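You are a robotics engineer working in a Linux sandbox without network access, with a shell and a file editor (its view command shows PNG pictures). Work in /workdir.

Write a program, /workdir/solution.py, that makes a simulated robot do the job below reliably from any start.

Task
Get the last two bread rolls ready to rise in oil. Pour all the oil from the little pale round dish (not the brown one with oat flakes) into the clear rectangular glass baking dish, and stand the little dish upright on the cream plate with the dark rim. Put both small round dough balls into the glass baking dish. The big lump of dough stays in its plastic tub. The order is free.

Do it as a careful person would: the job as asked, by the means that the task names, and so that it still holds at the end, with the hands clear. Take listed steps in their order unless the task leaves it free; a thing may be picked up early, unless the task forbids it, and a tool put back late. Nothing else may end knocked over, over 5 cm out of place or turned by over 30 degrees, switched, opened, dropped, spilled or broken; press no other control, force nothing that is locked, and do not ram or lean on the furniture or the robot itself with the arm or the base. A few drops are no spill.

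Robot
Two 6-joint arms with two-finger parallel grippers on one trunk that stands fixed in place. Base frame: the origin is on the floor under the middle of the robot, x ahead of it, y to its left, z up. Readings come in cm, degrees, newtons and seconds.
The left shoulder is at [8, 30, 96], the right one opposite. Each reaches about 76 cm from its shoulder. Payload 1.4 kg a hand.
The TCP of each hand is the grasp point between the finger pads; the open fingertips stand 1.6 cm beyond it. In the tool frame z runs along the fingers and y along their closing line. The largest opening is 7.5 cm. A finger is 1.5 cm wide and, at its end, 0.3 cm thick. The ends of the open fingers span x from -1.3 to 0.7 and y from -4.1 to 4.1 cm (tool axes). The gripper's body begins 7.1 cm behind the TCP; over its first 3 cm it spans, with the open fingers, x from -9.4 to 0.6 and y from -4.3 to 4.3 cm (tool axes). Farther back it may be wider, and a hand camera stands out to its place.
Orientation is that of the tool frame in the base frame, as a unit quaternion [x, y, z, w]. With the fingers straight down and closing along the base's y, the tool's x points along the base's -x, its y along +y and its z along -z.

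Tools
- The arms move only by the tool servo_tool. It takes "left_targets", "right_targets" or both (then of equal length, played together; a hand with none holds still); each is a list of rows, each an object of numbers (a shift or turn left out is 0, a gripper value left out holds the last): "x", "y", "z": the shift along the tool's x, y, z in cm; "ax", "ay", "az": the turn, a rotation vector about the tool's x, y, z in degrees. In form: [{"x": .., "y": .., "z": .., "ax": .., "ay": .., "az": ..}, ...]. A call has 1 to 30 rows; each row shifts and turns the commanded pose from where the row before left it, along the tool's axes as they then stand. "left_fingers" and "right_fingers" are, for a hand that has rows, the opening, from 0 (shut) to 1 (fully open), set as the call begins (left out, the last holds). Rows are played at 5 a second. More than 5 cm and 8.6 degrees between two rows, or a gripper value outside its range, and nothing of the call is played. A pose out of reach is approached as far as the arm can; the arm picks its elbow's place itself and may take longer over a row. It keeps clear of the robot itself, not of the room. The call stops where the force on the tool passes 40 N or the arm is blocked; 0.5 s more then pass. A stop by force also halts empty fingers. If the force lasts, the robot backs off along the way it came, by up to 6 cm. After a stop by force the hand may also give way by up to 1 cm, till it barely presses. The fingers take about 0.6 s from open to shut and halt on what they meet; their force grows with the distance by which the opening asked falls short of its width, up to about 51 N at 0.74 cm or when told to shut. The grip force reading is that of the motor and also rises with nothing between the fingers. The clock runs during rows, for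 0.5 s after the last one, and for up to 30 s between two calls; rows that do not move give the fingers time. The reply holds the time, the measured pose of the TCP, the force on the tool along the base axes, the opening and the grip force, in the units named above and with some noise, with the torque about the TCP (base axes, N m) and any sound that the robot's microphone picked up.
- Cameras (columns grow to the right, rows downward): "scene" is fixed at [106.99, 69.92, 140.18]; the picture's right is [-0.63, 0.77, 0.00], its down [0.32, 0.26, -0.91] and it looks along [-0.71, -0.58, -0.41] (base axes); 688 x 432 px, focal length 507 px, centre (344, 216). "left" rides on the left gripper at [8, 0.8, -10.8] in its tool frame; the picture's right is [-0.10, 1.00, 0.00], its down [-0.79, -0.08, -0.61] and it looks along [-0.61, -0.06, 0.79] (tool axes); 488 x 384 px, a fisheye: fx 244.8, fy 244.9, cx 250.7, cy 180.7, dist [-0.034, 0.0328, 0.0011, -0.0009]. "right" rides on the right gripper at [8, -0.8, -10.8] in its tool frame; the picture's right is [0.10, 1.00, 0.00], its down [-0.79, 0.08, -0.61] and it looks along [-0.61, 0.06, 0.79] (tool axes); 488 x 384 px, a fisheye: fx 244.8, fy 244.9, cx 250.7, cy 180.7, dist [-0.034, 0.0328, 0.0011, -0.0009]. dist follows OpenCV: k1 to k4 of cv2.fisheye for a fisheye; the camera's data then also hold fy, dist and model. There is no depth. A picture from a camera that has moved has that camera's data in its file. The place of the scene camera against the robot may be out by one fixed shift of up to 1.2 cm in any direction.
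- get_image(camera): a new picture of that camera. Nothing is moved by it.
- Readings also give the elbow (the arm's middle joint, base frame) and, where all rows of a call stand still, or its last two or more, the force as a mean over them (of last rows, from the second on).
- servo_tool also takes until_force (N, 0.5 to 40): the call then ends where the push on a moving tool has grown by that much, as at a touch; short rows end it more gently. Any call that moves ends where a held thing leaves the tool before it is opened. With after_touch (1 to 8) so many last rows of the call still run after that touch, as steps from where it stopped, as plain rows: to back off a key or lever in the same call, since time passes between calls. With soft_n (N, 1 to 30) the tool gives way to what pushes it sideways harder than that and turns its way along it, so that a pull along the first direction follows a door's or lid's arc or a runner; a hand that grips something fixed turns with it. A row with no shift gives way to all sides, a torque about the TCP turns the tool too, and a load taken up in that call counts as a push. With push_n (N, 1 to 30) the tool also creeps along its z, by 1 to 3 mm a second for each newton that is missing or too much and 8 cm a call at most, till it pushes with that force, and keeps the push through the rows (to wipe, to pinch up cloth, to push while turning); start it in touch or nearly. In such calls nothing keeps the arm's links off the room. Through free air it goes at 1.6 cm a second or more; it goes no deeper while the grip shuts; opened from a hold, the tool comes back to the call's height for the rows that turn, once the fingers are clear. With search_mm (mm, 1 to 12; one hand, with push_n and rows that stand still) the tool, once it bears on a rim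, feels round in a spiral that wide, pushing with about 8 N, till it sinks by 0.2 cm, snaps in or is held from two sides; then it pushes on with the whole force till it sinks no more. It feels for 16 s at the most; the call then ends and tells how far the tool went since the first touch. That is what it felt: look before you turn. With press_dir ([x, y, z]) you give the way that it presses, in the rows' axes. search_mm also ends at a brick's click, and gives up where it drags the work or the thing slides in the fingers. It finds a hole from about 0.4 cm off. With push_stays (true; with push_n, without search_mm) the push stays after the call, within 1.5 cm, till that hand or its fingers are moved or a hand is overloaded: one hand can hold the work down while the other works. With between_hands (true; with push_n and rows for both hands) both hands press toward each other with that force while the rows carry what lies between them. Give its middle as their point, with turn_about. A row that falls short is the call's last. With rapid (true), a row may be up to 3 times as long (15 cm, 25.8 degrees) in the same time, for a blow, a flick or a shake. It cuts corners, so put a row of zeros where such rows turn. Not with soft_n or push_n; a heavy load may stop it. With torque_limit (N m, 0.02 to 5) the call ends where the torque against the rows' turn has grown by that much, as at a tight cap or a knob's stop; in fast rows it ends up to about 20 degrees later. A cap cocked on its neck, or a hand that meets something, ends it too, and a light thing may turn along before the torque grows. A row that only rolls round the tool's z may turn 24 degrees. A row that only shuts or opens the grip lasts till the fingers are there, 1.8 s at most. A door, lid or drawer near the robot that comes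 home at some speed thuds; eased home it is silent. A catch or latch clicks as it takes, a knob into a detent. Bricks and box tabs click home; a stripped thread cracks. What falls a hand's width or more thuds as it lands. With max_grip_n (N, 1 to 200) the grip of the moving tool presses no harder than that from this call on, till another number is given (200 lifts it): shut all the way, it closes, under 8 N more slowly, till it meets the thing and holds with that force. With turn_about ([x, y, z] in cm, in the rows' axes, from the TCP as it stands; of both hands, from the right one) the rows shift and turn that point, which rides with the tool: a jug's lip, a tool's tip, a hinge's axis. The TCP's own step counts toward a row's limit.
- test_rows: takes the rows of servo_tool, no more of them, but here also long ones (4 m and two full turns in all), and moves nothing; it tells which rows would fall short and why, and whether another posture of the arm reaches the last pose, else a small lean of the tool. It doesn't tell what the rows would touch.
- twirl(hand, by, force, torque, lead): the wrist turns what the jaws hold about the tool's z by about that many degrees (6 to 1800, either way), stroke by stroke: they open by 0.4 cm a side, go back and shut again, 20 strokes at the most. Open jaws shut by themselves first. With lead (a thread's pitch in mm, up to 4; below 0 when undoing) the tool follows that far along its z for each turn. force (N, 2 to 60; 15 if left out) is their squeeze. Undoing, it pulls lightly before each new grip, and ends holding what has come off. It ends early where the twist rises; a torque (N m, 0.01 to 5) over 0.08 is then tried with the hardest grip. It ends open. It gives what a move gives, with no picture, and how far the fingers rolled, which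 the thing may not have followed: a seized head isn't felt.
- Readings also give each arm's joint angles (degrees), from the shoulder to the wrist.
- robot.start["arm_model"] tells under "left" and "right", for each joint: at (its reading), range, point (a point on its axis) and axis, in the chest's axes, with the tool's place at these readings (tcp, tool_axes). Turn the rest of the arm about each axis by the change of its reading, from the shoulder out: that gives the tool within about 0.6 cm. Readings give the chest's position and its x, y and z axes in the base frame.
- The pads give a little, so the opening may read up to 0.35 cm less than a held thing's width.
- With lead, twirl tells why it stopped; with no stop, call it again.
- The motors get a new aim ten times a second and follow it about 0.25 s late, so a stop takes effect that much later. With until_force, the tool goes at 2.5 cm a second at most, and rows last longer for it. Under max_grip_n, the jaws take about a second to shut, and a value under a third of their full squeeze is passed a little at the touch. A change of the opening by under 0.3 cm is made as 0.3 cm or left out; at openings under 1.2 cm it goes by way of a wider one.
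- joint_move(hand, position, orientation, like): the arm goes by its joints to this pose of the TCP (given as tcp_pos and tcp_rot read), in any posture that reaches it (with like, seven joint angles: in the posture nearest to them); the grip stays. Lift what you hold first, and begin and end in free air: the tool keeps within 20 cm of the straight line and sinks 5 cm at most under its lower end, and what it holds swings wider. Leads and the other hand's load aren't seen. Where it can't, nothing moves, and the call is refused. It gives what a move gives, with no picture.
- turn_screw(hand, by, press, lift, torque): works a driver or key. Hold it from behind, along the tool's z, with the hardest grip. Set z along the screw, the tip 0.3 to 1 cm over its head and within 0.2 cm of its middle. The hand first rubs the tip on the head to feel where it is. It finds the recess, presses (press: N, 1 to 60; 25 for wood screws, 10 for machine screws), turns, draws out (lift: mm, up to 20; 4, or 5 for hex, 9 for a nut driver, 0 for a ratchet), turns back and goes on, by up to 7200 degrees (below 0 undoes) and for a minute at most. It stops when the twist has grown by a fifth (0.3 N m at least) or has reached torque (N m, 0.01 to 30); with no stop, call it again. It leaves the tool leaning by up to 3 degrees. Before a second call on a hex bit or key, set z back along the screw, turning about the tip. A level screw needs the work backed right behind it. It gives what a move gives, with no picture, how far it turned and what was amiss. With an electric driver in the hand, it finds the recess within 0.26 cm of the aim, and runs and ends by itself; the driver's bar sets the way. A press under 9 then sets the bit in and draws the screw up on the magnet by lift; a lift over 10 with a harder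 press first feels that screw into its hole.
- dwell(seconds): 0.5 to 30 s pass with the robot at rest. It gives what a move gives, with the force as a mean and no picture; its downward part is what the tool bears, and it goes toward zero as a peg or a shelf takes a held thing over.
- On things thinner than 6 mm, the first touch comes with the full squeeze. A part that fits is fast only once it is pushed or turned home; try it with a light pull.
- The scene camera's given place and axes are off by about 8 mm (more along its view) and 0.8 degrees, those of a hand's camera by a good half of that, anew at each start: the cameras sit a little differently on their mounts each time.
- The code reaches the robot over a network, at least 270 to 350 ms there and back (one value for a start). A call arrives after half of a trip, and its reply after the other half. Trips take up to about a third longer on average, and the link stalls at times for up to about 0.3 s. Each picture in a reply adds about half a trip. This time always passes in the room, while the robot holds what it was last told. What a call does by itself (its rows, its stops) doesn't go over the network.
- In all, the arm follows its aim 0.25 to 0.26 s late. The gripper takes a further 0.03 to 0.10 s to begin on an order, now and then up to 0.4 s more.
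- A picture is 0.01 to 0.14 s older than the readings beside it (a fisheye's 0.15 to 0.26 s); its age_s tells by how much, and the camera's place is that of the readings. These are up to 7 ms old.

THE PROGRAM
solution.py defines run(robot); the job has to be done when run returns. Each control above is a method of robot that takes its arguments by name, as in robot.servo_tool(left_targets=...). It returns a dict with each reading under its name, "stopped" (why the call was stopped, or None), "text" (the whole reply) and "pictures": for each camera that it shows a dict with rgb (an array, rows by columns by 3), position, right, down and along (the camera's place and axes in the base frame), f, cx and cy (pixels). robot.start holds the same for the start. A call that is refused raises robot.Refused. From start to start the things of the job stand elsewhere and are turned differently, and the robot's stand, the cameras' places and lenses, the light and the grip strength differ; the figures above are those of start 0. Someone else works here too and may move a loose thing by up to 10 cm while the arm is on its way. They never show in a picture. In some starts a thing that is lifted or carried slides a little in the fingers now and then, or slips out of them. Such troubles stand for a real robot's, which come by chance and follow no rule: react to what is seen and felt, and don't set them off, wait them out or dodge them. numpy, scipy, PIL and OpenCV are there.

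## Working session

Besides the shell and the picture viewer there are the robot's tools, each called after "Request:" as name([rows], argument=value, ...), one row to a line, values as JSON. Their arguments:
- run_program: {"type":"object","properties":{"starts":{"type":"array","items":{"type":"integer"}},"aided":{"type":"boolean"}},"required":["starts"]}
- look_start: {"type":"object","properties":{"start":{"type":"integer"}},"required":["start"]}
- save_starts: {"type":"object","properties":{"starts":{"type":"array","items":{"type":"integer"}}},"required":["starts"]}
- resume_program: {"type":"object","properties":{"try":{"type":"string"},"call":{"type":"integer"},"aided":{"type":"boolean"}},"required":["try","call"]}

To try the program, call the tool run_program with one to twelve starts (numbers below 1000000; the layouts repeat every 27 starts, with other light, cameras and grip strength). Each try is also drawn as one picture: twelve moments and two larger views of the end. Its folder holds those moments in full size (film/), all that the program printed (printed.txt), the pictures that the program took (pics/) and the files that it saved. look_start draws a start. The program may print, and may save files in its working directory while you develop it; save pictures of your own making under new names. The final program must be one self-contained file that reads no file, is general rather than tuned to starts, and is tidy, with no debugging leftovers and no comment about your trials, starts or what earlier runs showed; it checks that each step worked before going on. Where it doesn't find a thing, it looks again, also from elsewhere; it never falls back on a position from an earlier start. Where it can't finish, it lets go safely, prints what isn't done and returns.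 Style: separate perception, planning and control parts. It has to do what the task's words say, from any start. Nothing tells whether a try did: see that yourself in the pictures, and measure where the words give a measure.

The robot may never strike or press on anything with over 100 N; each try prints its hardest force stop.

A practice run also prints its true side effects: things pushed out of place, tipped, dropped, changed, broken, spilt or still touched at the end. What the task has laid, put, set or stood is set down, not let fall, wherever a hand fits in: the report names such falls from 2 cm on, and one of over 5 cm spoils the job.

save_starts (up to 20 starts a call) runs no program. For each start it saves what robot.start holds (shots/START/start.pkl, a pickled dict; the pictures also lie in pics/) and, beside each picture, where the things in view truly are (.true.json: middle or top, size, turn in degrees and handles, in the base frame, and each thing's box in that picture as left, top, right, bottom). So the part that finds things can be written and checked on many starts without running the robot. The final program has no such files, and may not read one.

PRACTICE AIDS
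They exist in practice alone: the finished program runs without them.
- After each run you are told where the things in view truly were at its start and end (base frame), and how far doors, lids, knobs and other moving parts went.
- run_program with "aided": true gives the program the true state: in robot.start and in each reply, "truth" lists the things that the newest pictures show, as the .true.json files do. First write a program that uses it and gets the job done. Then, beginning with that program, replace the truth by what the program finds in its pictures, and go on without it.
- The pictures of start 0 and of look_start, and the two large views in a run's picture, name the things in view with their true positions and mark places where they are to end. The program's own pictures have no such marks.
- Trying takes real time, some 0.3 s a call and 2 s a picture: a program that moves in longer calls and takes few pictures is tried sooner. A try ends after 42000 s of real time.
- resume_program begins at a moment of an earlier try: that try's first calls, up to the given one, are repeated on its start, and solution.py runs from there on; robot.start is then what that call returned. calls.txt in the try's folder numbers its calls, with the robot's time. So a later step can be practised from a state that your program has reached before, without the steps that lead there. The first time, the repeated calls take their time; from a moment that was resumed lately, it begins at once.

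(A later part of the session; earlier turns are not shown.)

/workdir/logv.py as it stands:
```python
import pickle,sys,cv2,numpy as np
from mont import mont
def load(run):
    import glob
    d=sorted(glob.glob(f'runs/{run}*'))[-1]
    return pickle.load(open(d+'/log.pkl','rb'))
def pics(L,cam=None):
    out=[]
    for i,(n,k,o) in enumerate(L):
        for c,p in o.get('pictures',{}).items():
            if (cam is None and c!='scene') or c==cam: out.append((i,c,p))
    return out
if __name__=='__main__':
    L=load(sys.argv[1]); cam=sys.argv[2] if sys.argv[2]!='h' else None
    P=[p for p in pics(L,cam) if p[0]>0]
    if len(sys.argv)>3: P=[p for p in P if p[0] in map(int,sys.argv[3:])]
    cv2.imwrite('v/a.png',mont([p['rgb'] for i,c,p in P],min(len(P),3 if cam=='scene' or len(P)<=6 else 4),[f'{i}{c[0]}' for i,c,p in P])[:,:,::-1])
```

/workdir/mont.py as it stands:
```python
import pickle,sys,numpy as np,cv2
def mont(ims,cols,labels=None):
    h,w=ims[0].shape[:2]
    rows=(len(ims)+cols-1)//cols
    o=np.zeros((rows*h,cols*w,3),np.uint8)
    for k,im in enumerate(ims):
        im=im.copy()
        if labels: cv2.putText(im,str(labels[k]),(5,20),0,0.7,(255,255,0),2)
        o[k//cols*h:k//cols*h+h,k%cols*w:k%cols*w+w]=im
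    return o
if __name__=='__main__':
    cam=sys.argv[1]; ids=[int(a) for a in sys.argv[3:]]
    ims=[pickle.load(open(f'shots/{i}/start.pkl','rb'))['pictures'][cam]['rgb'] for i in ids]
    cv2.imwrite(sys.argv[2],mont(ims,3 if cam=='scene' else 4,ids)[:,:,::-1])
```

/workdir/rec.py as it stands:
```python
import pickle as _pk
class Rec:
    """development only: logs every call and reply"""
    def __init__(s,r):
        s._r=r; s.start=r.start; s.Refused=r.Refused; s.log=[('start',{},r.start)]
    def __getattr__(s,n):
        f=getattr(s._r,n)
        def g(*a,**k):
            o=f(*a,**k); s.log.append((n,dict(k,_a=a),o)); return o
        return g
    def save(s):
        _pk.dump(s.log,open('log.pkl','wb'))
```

```bash
cd /workdir; cut -c1-170 runs/004_start4/printed.txt | sed 's/glass \[.*//' | head -85; python3 logv.py 004 right
```

```text
   truth bowl [39.4, -14.9, 91.5] 0 [90.0, 93.0] balls [([60.9, 36.1, 91.5], 93.4), ([48.0, 35.9, 91.5], 93.3)] 
  left t=2.5 goal [29.18 37.76 99.  ] err [-0.04 -0.04 -0.37] [-0.11  0.57  0.  ] open 7.50 F [-0.5, -1.0, -2.6] grip 0.1 
  right t=4.7 goal [ 30.56 -30.05  99.  ] err [-0.18  0.03 -0.31] [0.   0.92 0.12] open 7.50 F [-1.2, -0.3, -3.0] grip 0.0 
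  left t=7.8 goal [ 34.76  26.18 115.  ] err [-0.27 -0.03  0.17] [ 0.31 -0.11 -0.33] open 7.50 F [-3.5, 1.6, -6.9] grip 0.0 
   truth bowl [39.4, -14.9, 91.5] 0 [90.0, 93.0] balls [([60.9, 36.1, 91.5], 93.4), ([48.0, 35.9, 91.5], 93.3)] 
  left t=11.6 goal [ 30.  48. 112.] err [-0.17 -0.24  0.26] [-0.21 -0.41  0.38] open 7.50 F [-2.0, -2.9, -2.9] grip 0.0 
  right t=14.3 goal [ 34.84 -16.96 110.  ] err [-0.03 -0.04  0.29] [ 0.28 -0.7  -0.19] open 7.50 F [-2.7, -2.5, -5.2] grip 0.0 
   truth bowl [39.4, -14.9, 91.5] 0 [90.0, 93.0] balls [([60.9, 36.1, 91.5], 93.4), ([48.0, 35.9, 91.5], 93.3)] 
joints [[ 12.03 -13.5  142.72  -1.62  81.81  19.14]]
  right t=18.4 goal [ 39.59 -22.08 101.55] err [0.22 0.   0.09] [-0.94  0.07  0.37] open 7.50 F [1.3, 0.1, 0.3] grip 0.1 
   truth bowl [39.4, -14.9, 91.5] 0 [90.0, 93.0] balls [([60.9, 36.1, 91.5], 93.4), ([48.0, 35.9, 91.5], 93.3)] 
  right t=20.7 goal [ 39.4  -20.39  96.85] err [-0.02  0.07  0.45] [ 0.47 -0.47 -0.25] open 2.63 F [-0.1, 1.2, 3.2] grip 0.1 
   truth bowl [39.4, -14.9, 91.5] 0 [90.0, 93.0] balls [([60.9, 36.1, 91.5], 93.4), ([48.0, 35.9, 91.5], 93.3)] 
  right t=23.9 goal [ 39.25 -19.03  93.09] err [-0.    0.03 -0.04] [ 0.1  -0.03  0.05] open 2.63 F [0.0, -1.0, 2.2] grip 0.0 
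   truth bowl [39.4, -14.9, 91.5] 0 [90.0, 93.0] balls [([60.9, 36.1, 91.5], 93.4), ([48.0, 35.9, 91.5], 93.3)] 
  right t=26.8 goal [ 39.25 -19.    93.05] err [-0.06 -0.01 -0.16] [-0.12  0.25 -0.  ] open 0.33 F [-0.8, -1.2, 1.5] grip 56.7 
   truth bowl [39.1, -14.8, 91.7] 6 [89.7, 93.7] balls [([60.9, 36.1, 91.5], 93.4), ([48.0, 35.9, 91.5], 93.3)] 
  right t=29.2 goal [ 39.19 -19.01  94.89] err [-0.64 -0.18 -1.37] [-0.39  2.19 -0.12] open 0.33 F [0.6, -0.8, -3.5] grip 57.0 
   truth bowl [38.4, -15.0, 92.3] 5 [90.2, 94.3] balls [([60.9, 36.1, 91.5], 93.4), ([48.0, 35.9, 91.5], 93.3)] 
  right t=32.9 goal [ 39.25 -19.03 101.09] err [-0.03 -0.11  0.04] [ 0.02  0.15 -0.07] open 0.33 F [-0.9, 0.4, -3.3] grip 57.1 
   truth bowl [39.1, -14.9, 99.9] 6 [97.9, 101.9] balls [([60.9, 36.1, 91.5], 93.4), ([48.0, 35.9, 91.5], 93.3)] 
pour (array([50.1 , 15.71]), np.float64(31.021487067593675), 110) room 9.232672145143487 margin 20.556482713243
  right t=40.7 goal [ 54.96   9.26 100.59] err [ 0.2  -0.24  1.54] [-0.45 -1.33 -0.19] open 0.22 F [-11.4, -8.1, -5.1] grip 57.2 
   truth bowl [53.4, 13.0, 100.2] 4 [98.3, 102.1] balls [([60.9, 36.1, 91.5], 93.4), ([48.0, 35.9, 91.5], 93.3)] 
  right t=48.5 goal [ 52.21  11.48 104.5 ] err [ 0.13  0.33 -1.05] [-0.54  0.8   0.36] open 0.22 F [6.9, 7.2, 1.8] grip 56.5 
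   truth bowl [52.8, 14.0, 98.9] 51 [93.4, 104.3] balls [([60.9, 36.1, 91.5], 93.4), ([48.0, 35.9, 91.5], 93.3)] 
  right t=56.9 goal [ 46.52  16.09 105.67] err [ 0.06 -0.29  1.17] [ 0.95 -0.59 -0.83] open 0.21 F [-1.8, -3.2, 1.2] grip 57.4 
   truth bowl [50.1, 15.5, 103.6] 108 [97.6, 109.5] balls [([60.9, 36.1, 91.5], 93.4), ([48.0, 35.9, 91.5], 93.3)] 
   truth bowl [50.1, 15.6, 103.6] 108 [97.6, 109.5] balls [([60.9, 36.1, 91.5], 93.4), ([48.0, 35.9, 91.5], 93.3)] 
  right t=69.9 goal [ 54.95   9.27 100.8 ] err [-0.3   0.23  0.09] [-0.56 -0.92  0.89] open 0.21 F [-0.3, 1.0, 0.3] grip 56.9 
plate margin [64.73]
  right t=73.2 goal [ 61.52 -14.1  101.69] err [ 0.1   0.16 -1.47] [0.37 1.61 0.16] open 0.21 F [3.4, 1.6, -1.0] grip 56.8 
   truth bowl [61.9, -9.5, 98.7] 6 [96.5, 100.8] balls [([60.9, 36.1, 91.5], 93.4), ([48.0, 35.9, 91.5], 93.3)] 
  right t=76.0 goal [ 61.52 -14.1   95.69] err [-0.08 -0.07  0.39] [ 0.28 -0.06 -0.45] open 0.21 F [9.8, 2.5, -0.7] grip 56.7 
   truth bowl [61.8, -9.8, 94.4] 6 [92.3, 96.5] balls [([60.9, 36.1, 91.5], 93.4), ([48.0, 35.9, 91.5], 93.3)] 
  right t=79.2 goal [ 61.52 -14.1   93.69] err [ 0.08 -0.03  1.16] [ 0.12 -1.08  0.06] open 0.21 F [0.1, 0.3, 0.9] grip 57.2 
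   truth bowl [61.9, -9.8, 93.3] 6 [91.3, 95.4] balls [([60.9, 36.1, 91.5], 93.4), ([48.0, 35.9, 91.5], 93.3)] 
  right t=81.7 goal [ 61.6  -14.13  94.85] err [ 0.02  0.01 -0.05] [-0.01 -0.1  -0.02] open 2.61 F [-1.1, 0.3, 1.9] grip 0.1 
  right t=83.6 goal [ 61.55 -15.3   96.98] err [ 0.12  0.16 -1.39] [ 0.17  0.2  -0.45] open 2.61 F [0.1, -0.4, -2.0] grip 0.0 
   truth bowl [62.0, -9.6, 91.9] 0 [90.4, 93.4] balls [([60.9, 36.1, 91.5], 93.4), ([48.0, 35.9, 91.5], 93.3)] 
  right t=87.3 goal [ 45.05 -16.05 110.  ] err [-0.09 -0.25  1.24] [ 0.91 -1.13  0.35] open 7.50 F [-2.7, -0.8, -2.8] grip 0.0 
   truth bowl [62.0, -9.6, 91.9] 0 [90.4, 93.4] balls [([60.9, 36.1, 91.5], 93.4), ([48.0, 35.9, 91.5], 93.3)] 
  right t=91.4 goal [ 32. -32. 110.] err [0.44 0.01 0.12] [-0.99 -0.02 -0.1 ] open 7.50 F [3.5, 1.6, 3.6] grip 0.0 
ball pick [ 0. 20.  0.] room 2.6 lift 0.3 margin 39.9
  left t=94.6 goal [ 46.86  35.74 103.06] err [-0.23  0.24  0.09] [-0.1  -0.1  -0.08] open 7.50 F [-6.4, -0.8, -3.7] grip 0.0 
   truth bowl [62.0, -9.6, 91.9] 0 [90.4, 93.4] balls [([60.9, 36.1, 91.5], 93.4), ([48.0, 35.9, 91.5], 93.3)] 
  left t=97.0 goal [47.2  35.79 97.12] err [ 0.39  0.13 -0.16] [-0.21  0.14 -0.22] open 6.80 F [3.9, 1.4, 1.4] grip 0.0 
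   truth bowl [62.0, -9.6, 91.9] 0 [90.4, 93.4] balls [([60.9, 36.1, 91.5], 93.4), ([48.0, 35.9, 91.5], 93.3)] 
  left t=100.1 goal [47.88 35.88 92.24] err [ 0.09 -0.05  0.61] [ 0.24 -0.78  0.2 ] open 6.80 F [-0.6, 0.4, 2.3] grip 0.1 
  left t=101.6 goal [47.88 35.88 92.24] err [ 0.02 -0.07 -0.03] [ 0.07 -0.2   0.29] open 6.80 F [-1.5, 0.6, 0.8] grip 0.0 
   truth bowl [62.0, -9.6, 91.9] 0 [90.4, 93.4] balls [([60.9, 36.1, 91.5], 93.4), ([48.0, 35.9, 91.5], 93.3)] 
  left t=107.6 goal [47.9  35.81 92.21] err [-0.04  0.05 -0.39] [ 0.11  0.59 -0.21] open 2.52 F [0.9, -0.2, 1.4] grip 3.1 
   truth bowl [62.0, -9.6, 91.9] 0 [90.4, 93.4] balls [([60.9, 36.1, 91.5], 93.4), ([48.0, 35.9, 91.7], 93.8)] 
  left t=111.2 goal [ 47.88  35.88 100.24] err [-0.21 -0.03 -0.65] [-0.08  0.84  0.05] open 1.82 F [-3.3, -1.6, -2.9] grip 3.8 
   truth bowl [62.0, -9.6, 91.9] 0 [90.4, 93.4] balls [([60.9, 36.1, 91.5], 93.4), ([47.8, 35.9, 99.4], 101.8)] 
ball place [60.1  16.06 92.4 ] [22 30  0] room 4.2 lift 0.2 margin 27.1 tipped 10
  left t=115.7 goal [59.97 16.07 99.8 ] err [0.05 0.18 0.84] [-0.05 -0.71  0.17] open 1.74 F [-2.5, -0.2, -0.9] grip 2.9 
   truth bowl [62.0, -9.6, 91.9] 0 [90.4, 93.4] balls [([60.9, 36.1, 91.5], 93.4), ([60.2, 16.0, 100.6], 103.2)] 
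  left t=119.2 goal [59.97 16.07 92.3 ] err [ 0.18 -0.02  0.31] [-0.21 -0.71 -0.2 ] open 1.73 F [1.8, 0.0, 2.1] grip 2.5 
   truth bowl [62.0, -9.6, 91.9] 0 [90.4, 93.4] balls [([60.9, 36.1, 91.5], 93.4), ([60.3, 15.9, 92.6], 95.0)] 
  left t=121.8 goal [60.15 16.05 92.61] err [ 0.01 -0.01 -0.36] [ 0.04  0.33 -0.01] open 6.29 F [2.5, -0.1, 1.4] grip 0.0 
  left t=124.3 goal [ 59.97  16.07 100.3 ] err [ 0.04  0.07 -1.14] [ 0.53  1.33 -0.04] open 6.29 F [-6.6, 1.3, -4.7] grip 0.0 
  left t=128.2 goal [ 34.76  26.18 115.  ] err [-0.03 -0.29 -0.08] [-0.03 -0.31 -0.06] open 7.49 F [1.0, -1.1, 0.3] grip 0.1 
   truth bowl [62.0, -9.6, 91.9] 0 [90.4, 93.4] balls [([60.9, 36.1, 91.5], 93.4), ([60.5, 15.9, 92.4], 94.8)] 
ball pick [ 0. 30.  0.] room 2.2 lift 0.3 margin 31.8
  left t=133.3 goal [ 59.25  35.92 102.78] err [-0.12 -0.15  1.09] [-0.23 -1.1  -0.66] open 7.49 F [-10.3, -1.7, -5.6] grip 0.1 
   truth bowl [62.0, -9.6, 91.9] 0 [90.4, 93.4] balls [([60.9, 36.1, 91.5], 93.4), ([60.5, 15.9, 92.4], 94.8)] 
  left t=135.8 goal [59.74 35.97 96.92] err [-0.09  0.07  0.23] [-0.24 -0.2   0.37] open 6.79 F [0.3, -0.1, 2.3] grip 0.0 
   truth bowl [62.0, -9.6, 91.9] 0 [90.4, 93.4] balls [([60.9, 36.1, 91.5], 93.4), ([60.5, 15.9, 92.4], 94.8)] 
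  left t=139.1 goal [60.74 36.08 92.19] err [-0.03  0.06  0.27] [ 0.26 -0.17  0.27] open 6.79 F [-3.8, -0.4, 0.3] grip 0.0 
  left t=140.5 goal [60.74 36.08 92.19] err [-0.08  0.1  -0.07] [0.11 0.07 0.34] open 6.79 F [1.6, 0.2, 2.1] grip 0.1 
   truth bowl [62.0, -9.6, 91.9] 0 [90.4, 93.4] balls [([60.9, 36.1, 91.5], 93.4), ([60.5, 15.9, 92.4], 94.8)] 
  left t=145.8 goal [60.66 36.18 92.12] err [ 0.04  0.01 -0.5 ] [-0.04  0.33 -0.36] open 2.72 F [-0.8, -0.5, -0.6] grip 4.4 
   truth bowl [62.0, -9.6, 91.9] 0 [90.4, 93.4] balls [([60.9, 36.1, 91.8], 93.9), ([60.5, 15.9, 92.4], 94.8)] 
  left t=148.9 goal [ 60.74  36.08 100.19] err [-0.03  0.11 -0.96] [-0.2   1.29 -0.01] open 2.34 F [-5.5, -1.7, -3.6] grip 2.9 
   truth bowl [62.0, -9.6, 91.9] 0 [90.4, 93.4] balls [([60.9, 36.1, 99.3], 101.5), ([60.5, 15.9, 92.4], 94.8)] 
ball place [45.1  15.54 92.4 ] [ 4 20  0] room 3.3 lift 0.4 margin 40.9 tipped 10
  left t=153.1 goal [44.92 15.72 99.66] err [ 0.32  0.02 -0.33] [ 0.01 -0.25  0.08] open 1.98 F [4.1, -0.8, 0.4] grip 2.4 
   truth bowl [62.0, -9.6, 91.9] 0 [90.4, 93.4] balls [([45.5, 15.5, 99.3], 101.7), ([60.5, 15.9, 92.4], 94.8)] 
  left t=156.4 goal [44.92 15.72 92.16] err [-0.19  0.02  0.59] [ 0.03 -0.14  0.08] open 1.66 F [5.3, -1.8, 2.4] grip 5.0 
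   truth bowl [62.0, -9.6, 91.9] 0 [90.4, 93.4] balls [([45.0, 15.6, 92.7], 95.3), ([60.5, 15.9, 92.4], 94.8)] 
  left t=159.8 goal [44.73 15.74 92.75] err [ 0.    0.05 -0.01] [-0.07  0.13 -0.13] open 6.28 F [-0.6, -0.1, 0.2] grip 0.1 
  left t=162.1 goal [ 44.92  15.72 100.16] err [ 0.03 -0.04  0.1 ] [-0.16 -0.58  0.05] open 6.28 F [-4.0, 1.5, -2.7] grip 0.0 
  left t=165.3 goal [ 34.76  26.18 115.  ] err [ 0.22 -0.28 -0.35] [0.73 0.59 0.02] open 7.47 F [-2.5, -1.5, -7.3] grip 0.0 
   truth bowl [62.0, -9.6, 91.9] 0 [90.4, 93.4] balls [([45.9, 18.7, 91.6], 92.8), ([60.5, 15.9, 92.4], 94.8)] 
```

View /workdir/v/a.png

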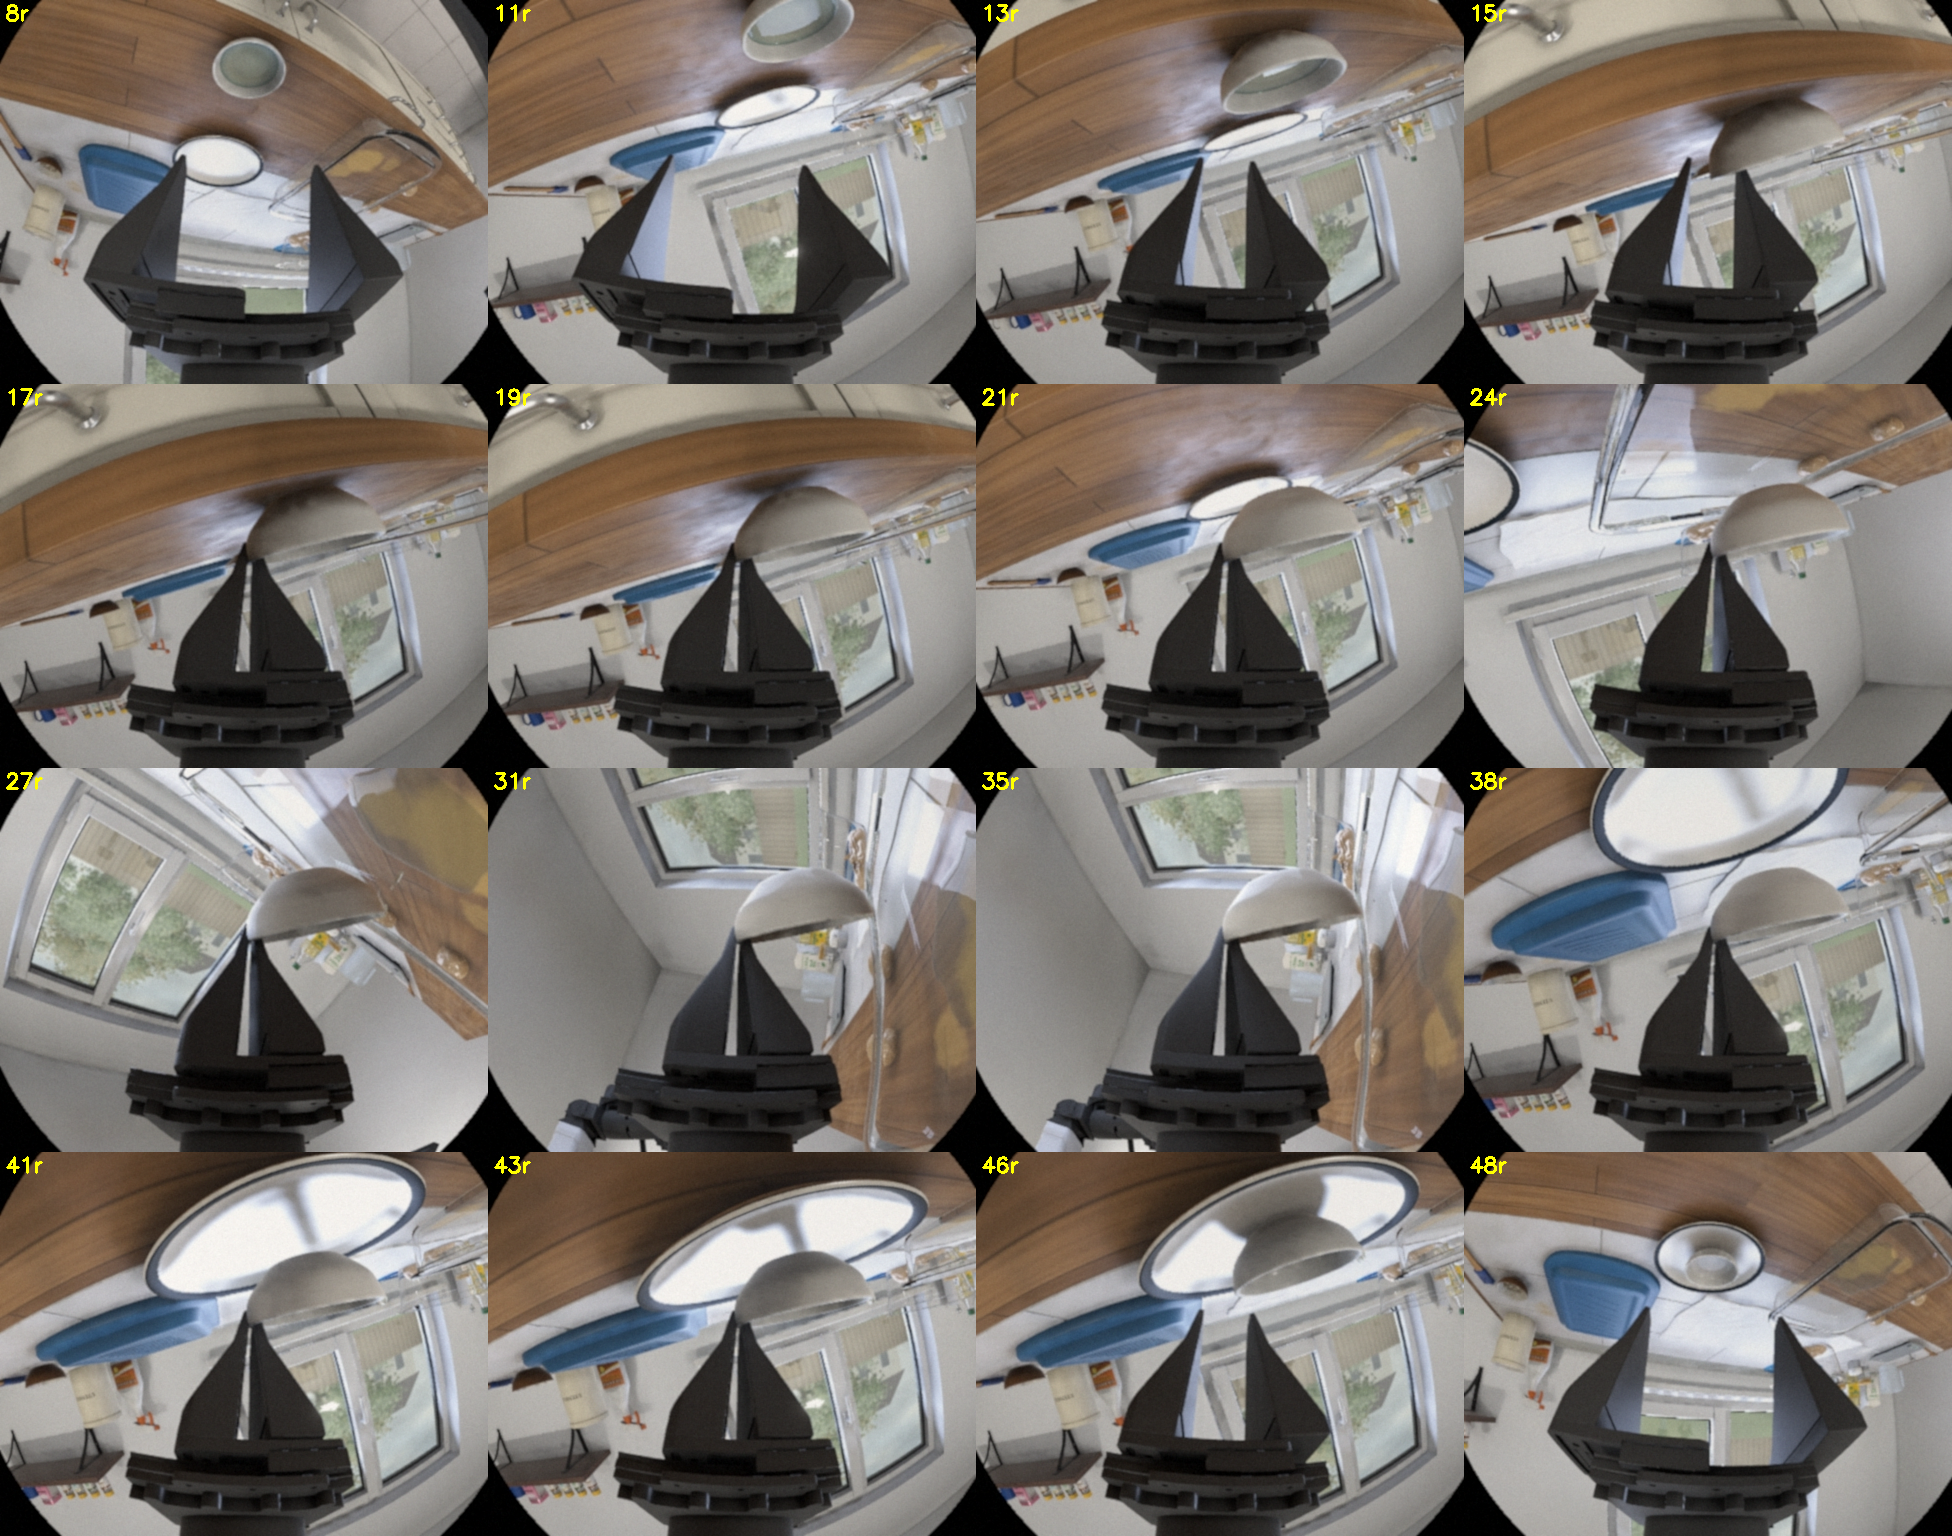

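```bash
cd /workdir; python3 logv.py 004 left 5 29 33 53 55 58 60 62 64 66 70 72 74 77 79 89; python3 - <<'E'
from logv import *
L=load('004'); P=pics(L,'scene'); print([p[0] for p in P], [p[0] for p in pics(L,'left')])
cv2.imwrite('v/b.png',mont([cv2.resize(P[k][2]['rgb'][130:400,120:620],None,fx=1.9,fy=1.9,interpolation=cv2.INTER_CUBIC) for k in (5,6,7,-1)],2)[:,:,::-1])
E
```

```text
[0, 1, 9, 22, 25, 28, 32, 39, 49, 70, 90] [0, 5, 29, 33, 52, 54, 57, 59, 61, 63, 65, 69, 72, 74, 77, 79, 81, 83, 85, 89]
```

View /workdir/v/a.png

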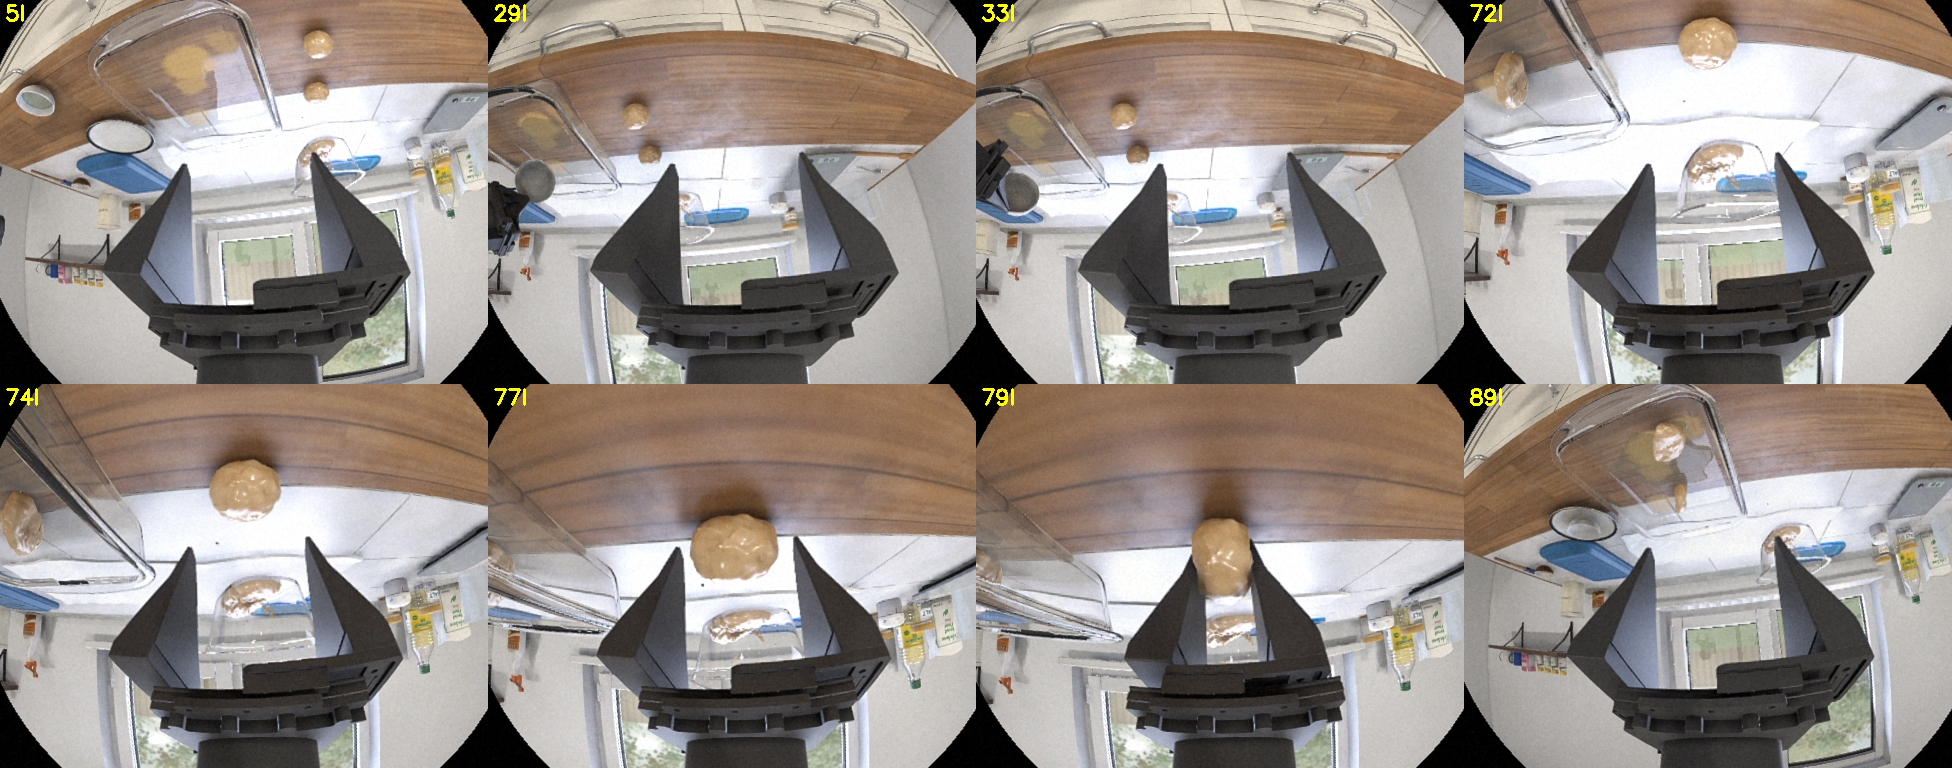

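View /workdir/v/b.png

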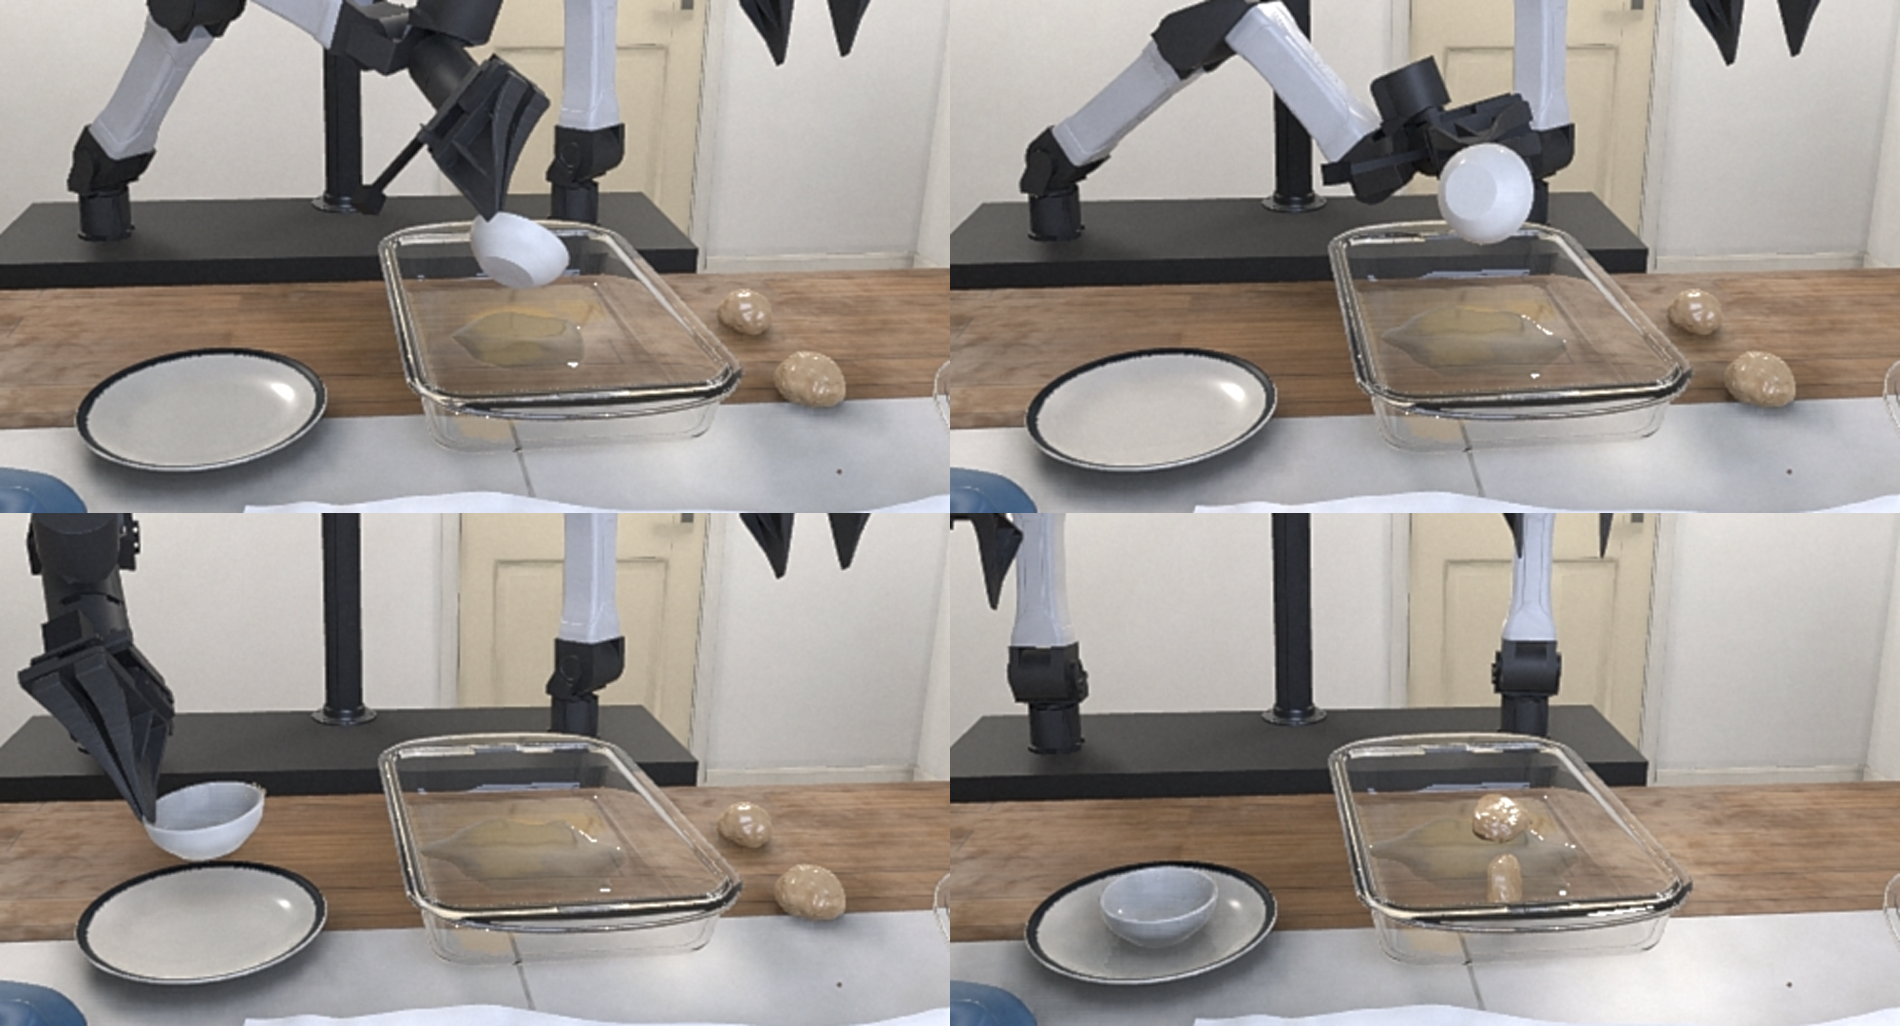

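```bash
cd /workdir; cat rec.py > solution.py; cat >> solution.py <<'E'
def run(robot):
    robot=Rec(robot); print(robot.start.keys())
    def show(tag,r):
        b=[t for t in r['truth'] if t['name']=='dough ball' and t['centre'][0]<55]
        print(tag,r['time_s'],'z',r['left_tcp_pos'][2],'open',r['left_gripper_width'],'grip',r['left_grasp_force'],r['stopped'],[(t['centre'],t['top_z'],round(t['corners'][1][1]-t['corners'][3][1],1)) for t in b])
    robot.get_image(camera='left')
    for w in (5.1,4.7,4.4,4.1,3.8,3.5):
        show(f'close {w}',robot.servo_tool(left_targets=[{}]*4,left_fingers=w/7.5))
        show('  lift',robot.servo_tool(left_targets=[{'z':-0.4}]*6))
        show('  dwell',robot.dwell(seconds=8))
        robot.get_image(camera='left')
        show('  down',robot.servo_tool(left_targets=[{'z':0.4}]*6))
    show('open',robot.servo_tool(left_targets=[{}]*4,left_fingers=1))
    robot.get_image(camera='left')
    robot.save()
E
```

```text
(no output)
```

Request:
resume_program(try="004_start4", call=56, aided=true)

```text
start 4: the program ran to its end; ended at 198 s after 33 calls; force stops 0; side effects: none; picture: runs/005_start4/film.png
truly, at the start (base frame, cm): oil dish middle [39.4, -14.9, 91.5], turned -123.0 degrees; glass baking dish middle [52.6, 15.8, 92.7], turned 2.0 degrees; side plate middle [62.0, -10.0, 90.9], turned -90.0 degrees; dough ball middle [60.9, 36.1, 91.5]; glass dish top [52.6, 15.8, 90.5], turned 2.0 degrees; dough ball middle [48.0, 35.9, 91.5]; right bench cupboard drawer middle [60.0, -35.0, 77.9], slid to 0.0 (shut 0.0, open 47.5); middle bench cupboard drawer middle [60.0, 25.0, 77.9], slid to 0.0 (shut 0.0, open 47.5)
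truly, at the end (base frame, cm): oil dish middle [62.0, -9.6, 91.9], turned -127.0 degrees; glass baking dish middle [52.6, 15.8, 92.7], turned 2.0 degrees; side plate middle [62.0, -10.0, 90.9], turned -90.0 degrees; dough ball middle [60.9, 36.1, 91.5]; glass dish top [52.6, 15.8, 90.5], turned 2.0 degrees; dough ball middle [47.5, 35.7, 91.5]; middle bench cupboard drawer middle [60.0, 25.0, 77.9], slid to 0.0 (shut 0.0, open 47.5); kitchen scale tare button middle [66.7, 73.6, 91.9], slid to -0.0 (shut 0.0, open 0.2); right bench cupboard drawer middle [60.0, -35.0, 77.9], slid to 0.0 (shut 0.0, open 47.5); terry towel middle [88.1, 21.2, 90.3], its own corners [[77.1, 53.8, 90.7], [73.5, -6.0, 90.5], [100.4, -10.3, 90.6], [104.1, 49.4, 90.3]], 100% lying open; plastic dough tub middle [91.8, 38.3, 96.3], turned 163.0 degrees; bread dough middle [92.1, 37.0, 92.1]
truly, parts that move: right bench cupboard drawer slides from 0 (shut) to 475 (open) mm: 0 at the start, 0 to 0 on the way, 0 at the end; middle bench cupboard drawer slides from 0 (shut) to 475 (open) mm: 0 at the start, 0 to 0 on the way, 0 at the end; kitchen scale tare button slides from 0 (shut) to 2 (open) mm: -0 at the start, -0 to -0 on the way, -0 at the end
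dict_keys(['stopped', 'text', 'time_s', 'left_tcp_pos', 'left_tcp_rot', 'left_wrist_force', 'left_moment', 'left_gripper_width', 'left_grasp_force', 'left_joint angles', 'left_elbow', 'right_tcp_pos', 'right_tcp_rot', 'right_wrist_force', 'right_moment', 'right_gripper_width', 'right_grasp_force', 'right_joint angles', 'right_elbow', "left joints allow a turn about the tool's z of", 'chest position', 'chest axes', 'truth', 'pictures', 'arm_model'])
close 5.1 104.2 z 91.82 open 5.1 grip 0.1 None [([48.0, 35.9, 91.5], 93.3, 4.8)]
  lift 106.3 z 92.95 open 5.1 grip 0.0 None [([48.0, 35.9, 91.5], 93.3, 4.8)]
  dwell 115.2 z 93.05 open 5.1 grip 0.0 None [([48.0, 35.9, 91.5], 93.3, 4.8)]
  down 117.9 z 92.19 open 5.1 grip 0.1 None [([48.0, 35.9, 91.5], 93.3, 4.8)]
close 4.7 119.6 z 92.09 open 4.71 grip 0.1 None [([48.0, 35.9, 91.5], 93.3, 4.7)]
  lift 121.7 z 93.0 open 4.71 grip 0.1 None [([48.0, 35.9, 91.5], 93.3, 4.7)]
  dwell 130.6 z 93.06 open 4.71 grip 0.0 None [([48.0, 35.9, 91.5], 93.3, 4.7)]
  down 133.3 z 92.28 open 4.71 grip 0.1 None [([48.0, 35.8, 91.5], 93.3, 4.6)]
close 4.4 135.0 z 92.13 open 4.41 grip 0.4 None [([48.0, 35.8, 91.5], 93.3, 3.9)]
  lift 137.2 z 92.87 open 4.39 grip 0.0 None [([47.2, 35.7, 91.5], 93.4, 4.5)]
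  dwell 146.0 z 92.98 open 4.39 grip 0.0 None [([47.2, 35.7, 91.5], 93.4, 4.5)]
  down 148.8 z 92.29 open 4.41 grip 0.0 None [([47.6, 35.8, 91.4], 93.3, 3.9)]
close 4.1 150.7 z 92.3 open 4.02 grip 1.4 None [([47.6, 35.8, 91.5], 93.3, 3.9)]
  lift 152.8 z 92.83 open 4.0 grip 0.6 None [([46.7, 35.6, 91.7], 93.5, 3.8)]
  dwell 161.7 z 92.92 open 4.0 grip 0.5 None [([46.7, 35.6, 91.6], 93.4, 3.8)]
  down 164.4 z 92.43 open 4.0 grip 0.6 None [([47.6, 35.7, 91.5], 93.3, 3.8)]
close 3.8 166.2 z 92.38 open 3.73 grip 0.4 None [([47.6, 35.8, 91.5], 93.3, 3.4)]
  lift 168.4 z 92.82 open 3.72 grip 0.7 None [([46.8, 35.6, 91.7], 93.5, 3.4)]
  dwell 177.3 z 92.96 open 3.72 grip 0.7 None [([46.8, 35.6, 91.7], 93.5, 3.3)]
  down 180.0 z 92.44 open 3.72 grip 0.5 None [([47.6, 35.7, 91.5], 93.3, 3.7)]
close 3.5 181.9 z 92.39 open 3.45 grip 1.2 None [([47.7, 35.8, 91.5], 93.3, 3.4)]
  lift 184.0 z 92.82 open 3.43 grip 1.0 None [([46.7, 35.6, 91.7], 93.6, 3.3)]
  dwell 192.9 z 92.89 open 3.43 grip 0.2 None [([46.8, 35.6, 91.7], 93.6, 3.3)]
  down 195.6 z 92.46 open 3.45 grip 0.9 None [([47.6, 35.7, 91.5], 93.3, 3.3)]
open 197.4 z 92.19 open 7.44 grip 0.0 None [([47.5, 35.7, 91.5], 93.3, 3.3)]
```

```bash
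cd /workdir; sed -i "s/for w in (5.1,4.7,4.4,4.1,3.8,3.5)/for w in (4.3,4.0,3.7,3.4)/; s/\[{'z':-0.4}\]\*6/[{'z':-0.47,'x':-0.17}]*10/; s/\[{'z':0.4}\]\*6/[{'z':0.47,'x':0.17}]*10/; s/seconds=8/seconds=15/" solution.py; tail -12 solution.py
```

```text
        b=[t for t in r['truth'] if t['name']=='dough ball' and t['centre'][0]<55]
        print(tag,r['time_s'],'z',r['left_tcp_pos'][2],'open',r['left_gripper_width'],'grip',r['left_grasp_force'],r['stopped'],[(t['centre'],t['top_z'],round(t['corners'][1][1]-t['corners'][3][1],1)) for t in b])
    robot.get_image(camera='left')
    for w in (4.3,4.0,3.7,3.4):
        show(f'close {w}',robot.servo_tool(left_targets=[{}]*4,left_fingers=w/7.5))
        show('  lift',robot.servo_tool(left_targets=[{'z':-0.47,'x':-0.17}]*10))
        show('  dwell',robot.dwell(seconds=15))
        robot.get_image(camera='left')
        show('  down',robot.servo_tool(left_targets=[{'z':0.47,'x':0.17}]*10))
    show('open',robot.servo_tool(left_targets=[{}]*4,left_fingers=1))
    robot.get_image(camera='left')
    robot.save()
```

Request:
resume_program(try="004_start4", call=56, aided=true)

```text
start 4: the program ran to its end; ended at 202 s after 23 calls; force stops 0; side effects: none; picture: runs/006_start4/film.png
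truly, at the start (base frame, cm): oil dish middle [39.4, -14.9, 91.5], turned -123.0 degrees; glass baking dish middle [52.6, 15.8, 92.7], turned 2.0 degrees; side plate middle [62.0, -10.0, 90.9], turned -90.0 degrees; dough ball middle [60.9, 36.1, 91.5]; glass dish top [52.6, 15.8, 90.5], turned 2.0 degrees; dough ball middle [48.0, 35.9, 91.5]; right bench cupboard drawer middle [60.0, -35.0, 77.9], slid to 0.0 (shut 0.0, open 47.5); middle bench cupboard drawer middle [60.0, 25.0, 77.9], slid to 0.0 (shut 0.0, open 47.5)
truly, at the end (base frame, cm): oil dish middle [62.0, -9.6, 91.9], turned -127.0 degrees; glass baking dish middle [52.6, 15.8, 92.7], turned 2.0 degrees; side plate middle [62.0, -10.0, 90.9], turned -90.0 degrees; dough ball middle [60.9, 36.1, 91.5]; glass dish top [52.6, 15.8, 90.5], turned 2.0 degrees; dough ball middle [47.9, 35.9, 91.6]; middle bench cupboard drawer middle [60.0, 25.0, 77.9], slid to 0.0 (shut 0.0, open 47.5); kitchen scale tare button middle [66.7, 73.6, 91.9], slid to -0.0 (shut 0.0, open 0.2); right bench cupboard drawer middle [60.0, -35.0, 77.9], slid to 0.0 (shut 0.0, open 47.5); terry towel middle [88.1, 21.2, 90.3], its own corners [[77.1, 53.8, 90.7], [73.5, -6.0, 90.5], [100.4, -10.3, 90.6], [104.1, 49.4, 90.3]], 100% lying open; plastic dough tub middle [91.8, 38.3, 96.3], turned 163.0 degrees; bread dough middle [92.1, 37.0, 92.1]
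truly, parts that move: right bench cupboard drawer slides from 0 (shut) to 475 (open) mm: 0 at the start, 0 to 0 on the way, 0 at the end; middle bench cupboard drawer slides from 0 (shut) to 475 (open) mm: 0 at the start, 0 to 0 on the way, 0 at the end; kitchen scale tare button slides from 0 (shut) to 2 (open) mm: -0 at the start, -0 to -0 on the way, -0 at the end
dict_keys(['stopped', 'text', 'time_s', 'left_tcp_pos', 'left_tcp_rot', 'left_wrist_force', 'left_moment', 'left_gripper_width', 'left_grasp_force', 'left_joint angles', 'left_elbow', 'right_tcp_pos', 'right_tcp_rot', 'right_wrist_force', 'right_moment', 'right_gripper_width', 'right_grasp_force', 'right_joint angles', 'right_elbow', "left joints allow a turn about the tool's z of", 'chest position', 'chest axes', 'truth', 'pictures', 'arm_model'])
close 4.3 104.2 z 91.86 open 4.32 grip 0.8 None [([48.0, 35.9, 91.5], 93.3, 3.8)]
  lift 107.2 z 96.05 open 4.3 grip 0.2 None [([47.9, 35.9, 95.4], 97.2, 3.9)]
  dwell 123.0 z 96.17 open 4.3 grip 0.1 None [([48.0, 35.9, 95.4], 97.2, 3.9)]
  down 126.5 z 92.01 open 4.3 grip 0.2 None [([47.9, 35.9, 91.5], 93.4, 3.8)]
close 4.0 128.5 z 91.95 open 3.93 grip 0.8 None [([47.9, 35.9, 91.5], 93.4, 3.8)]
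  lift 131.3 z 96.04 open 3.91 grip 0.1 None [([47.9, 35.9, 95.4], 97.3, 3.8)]
  dwell 147.3 z 96.13 open 3.91 grip 1.1 None [([48.0, 35.9, 95.5], 97.3, 3.7)]
  down 150.7 z 91.98 open 3.91 grip 0.5 None [([48.0, 35.9, 91.5], 93.4, 3.8)]
close 3.7 152.6 z 91.91 open 3.63 grip 1.0 None [([48.0, 35.9, 91.5], 93.4, 3.7)]
  lift 155.5 z 95.92 open 3.61 grip 0.3 None [([47.9, 35.8, 95.4], 97.3, 3.7)]
  dwell 171.5 z 96.05 open 3.61 grip 0.5 None [([48.0, 35.9, 95.5], 97.3, 3.7)]
  down 175.0 z 91.92 open 3.63 grip 0.8 None [([47.9, 35.8, 91.5], 93.4, 3.8)]
close 3.4 176.8 z 91.91 open 3.35 grip 0.6 None [([47.9, 35.9, 91.6], 93.5, 3.3)]
  lift 179.8 z 95.89 open 3.34 grip 0.3 None [([47.9, 35.8, 95.4], 97.3, 3.3)]
  dwell 195.7 z 96.01 open 3.34 grip 0.9 None [([47.9, 35.9, 95.5], 97.4, 3.3)]
  down 199.2 z 91.94 open 3.34 grip 0.8 None [([47.9, 35.9, 91.6], 93.4, 3.3)]
open 201.1 z 91.94 open 7.47 grip 0.0 None [([47.9, 35.9, 91.6], 93.4, 3.7)]
```

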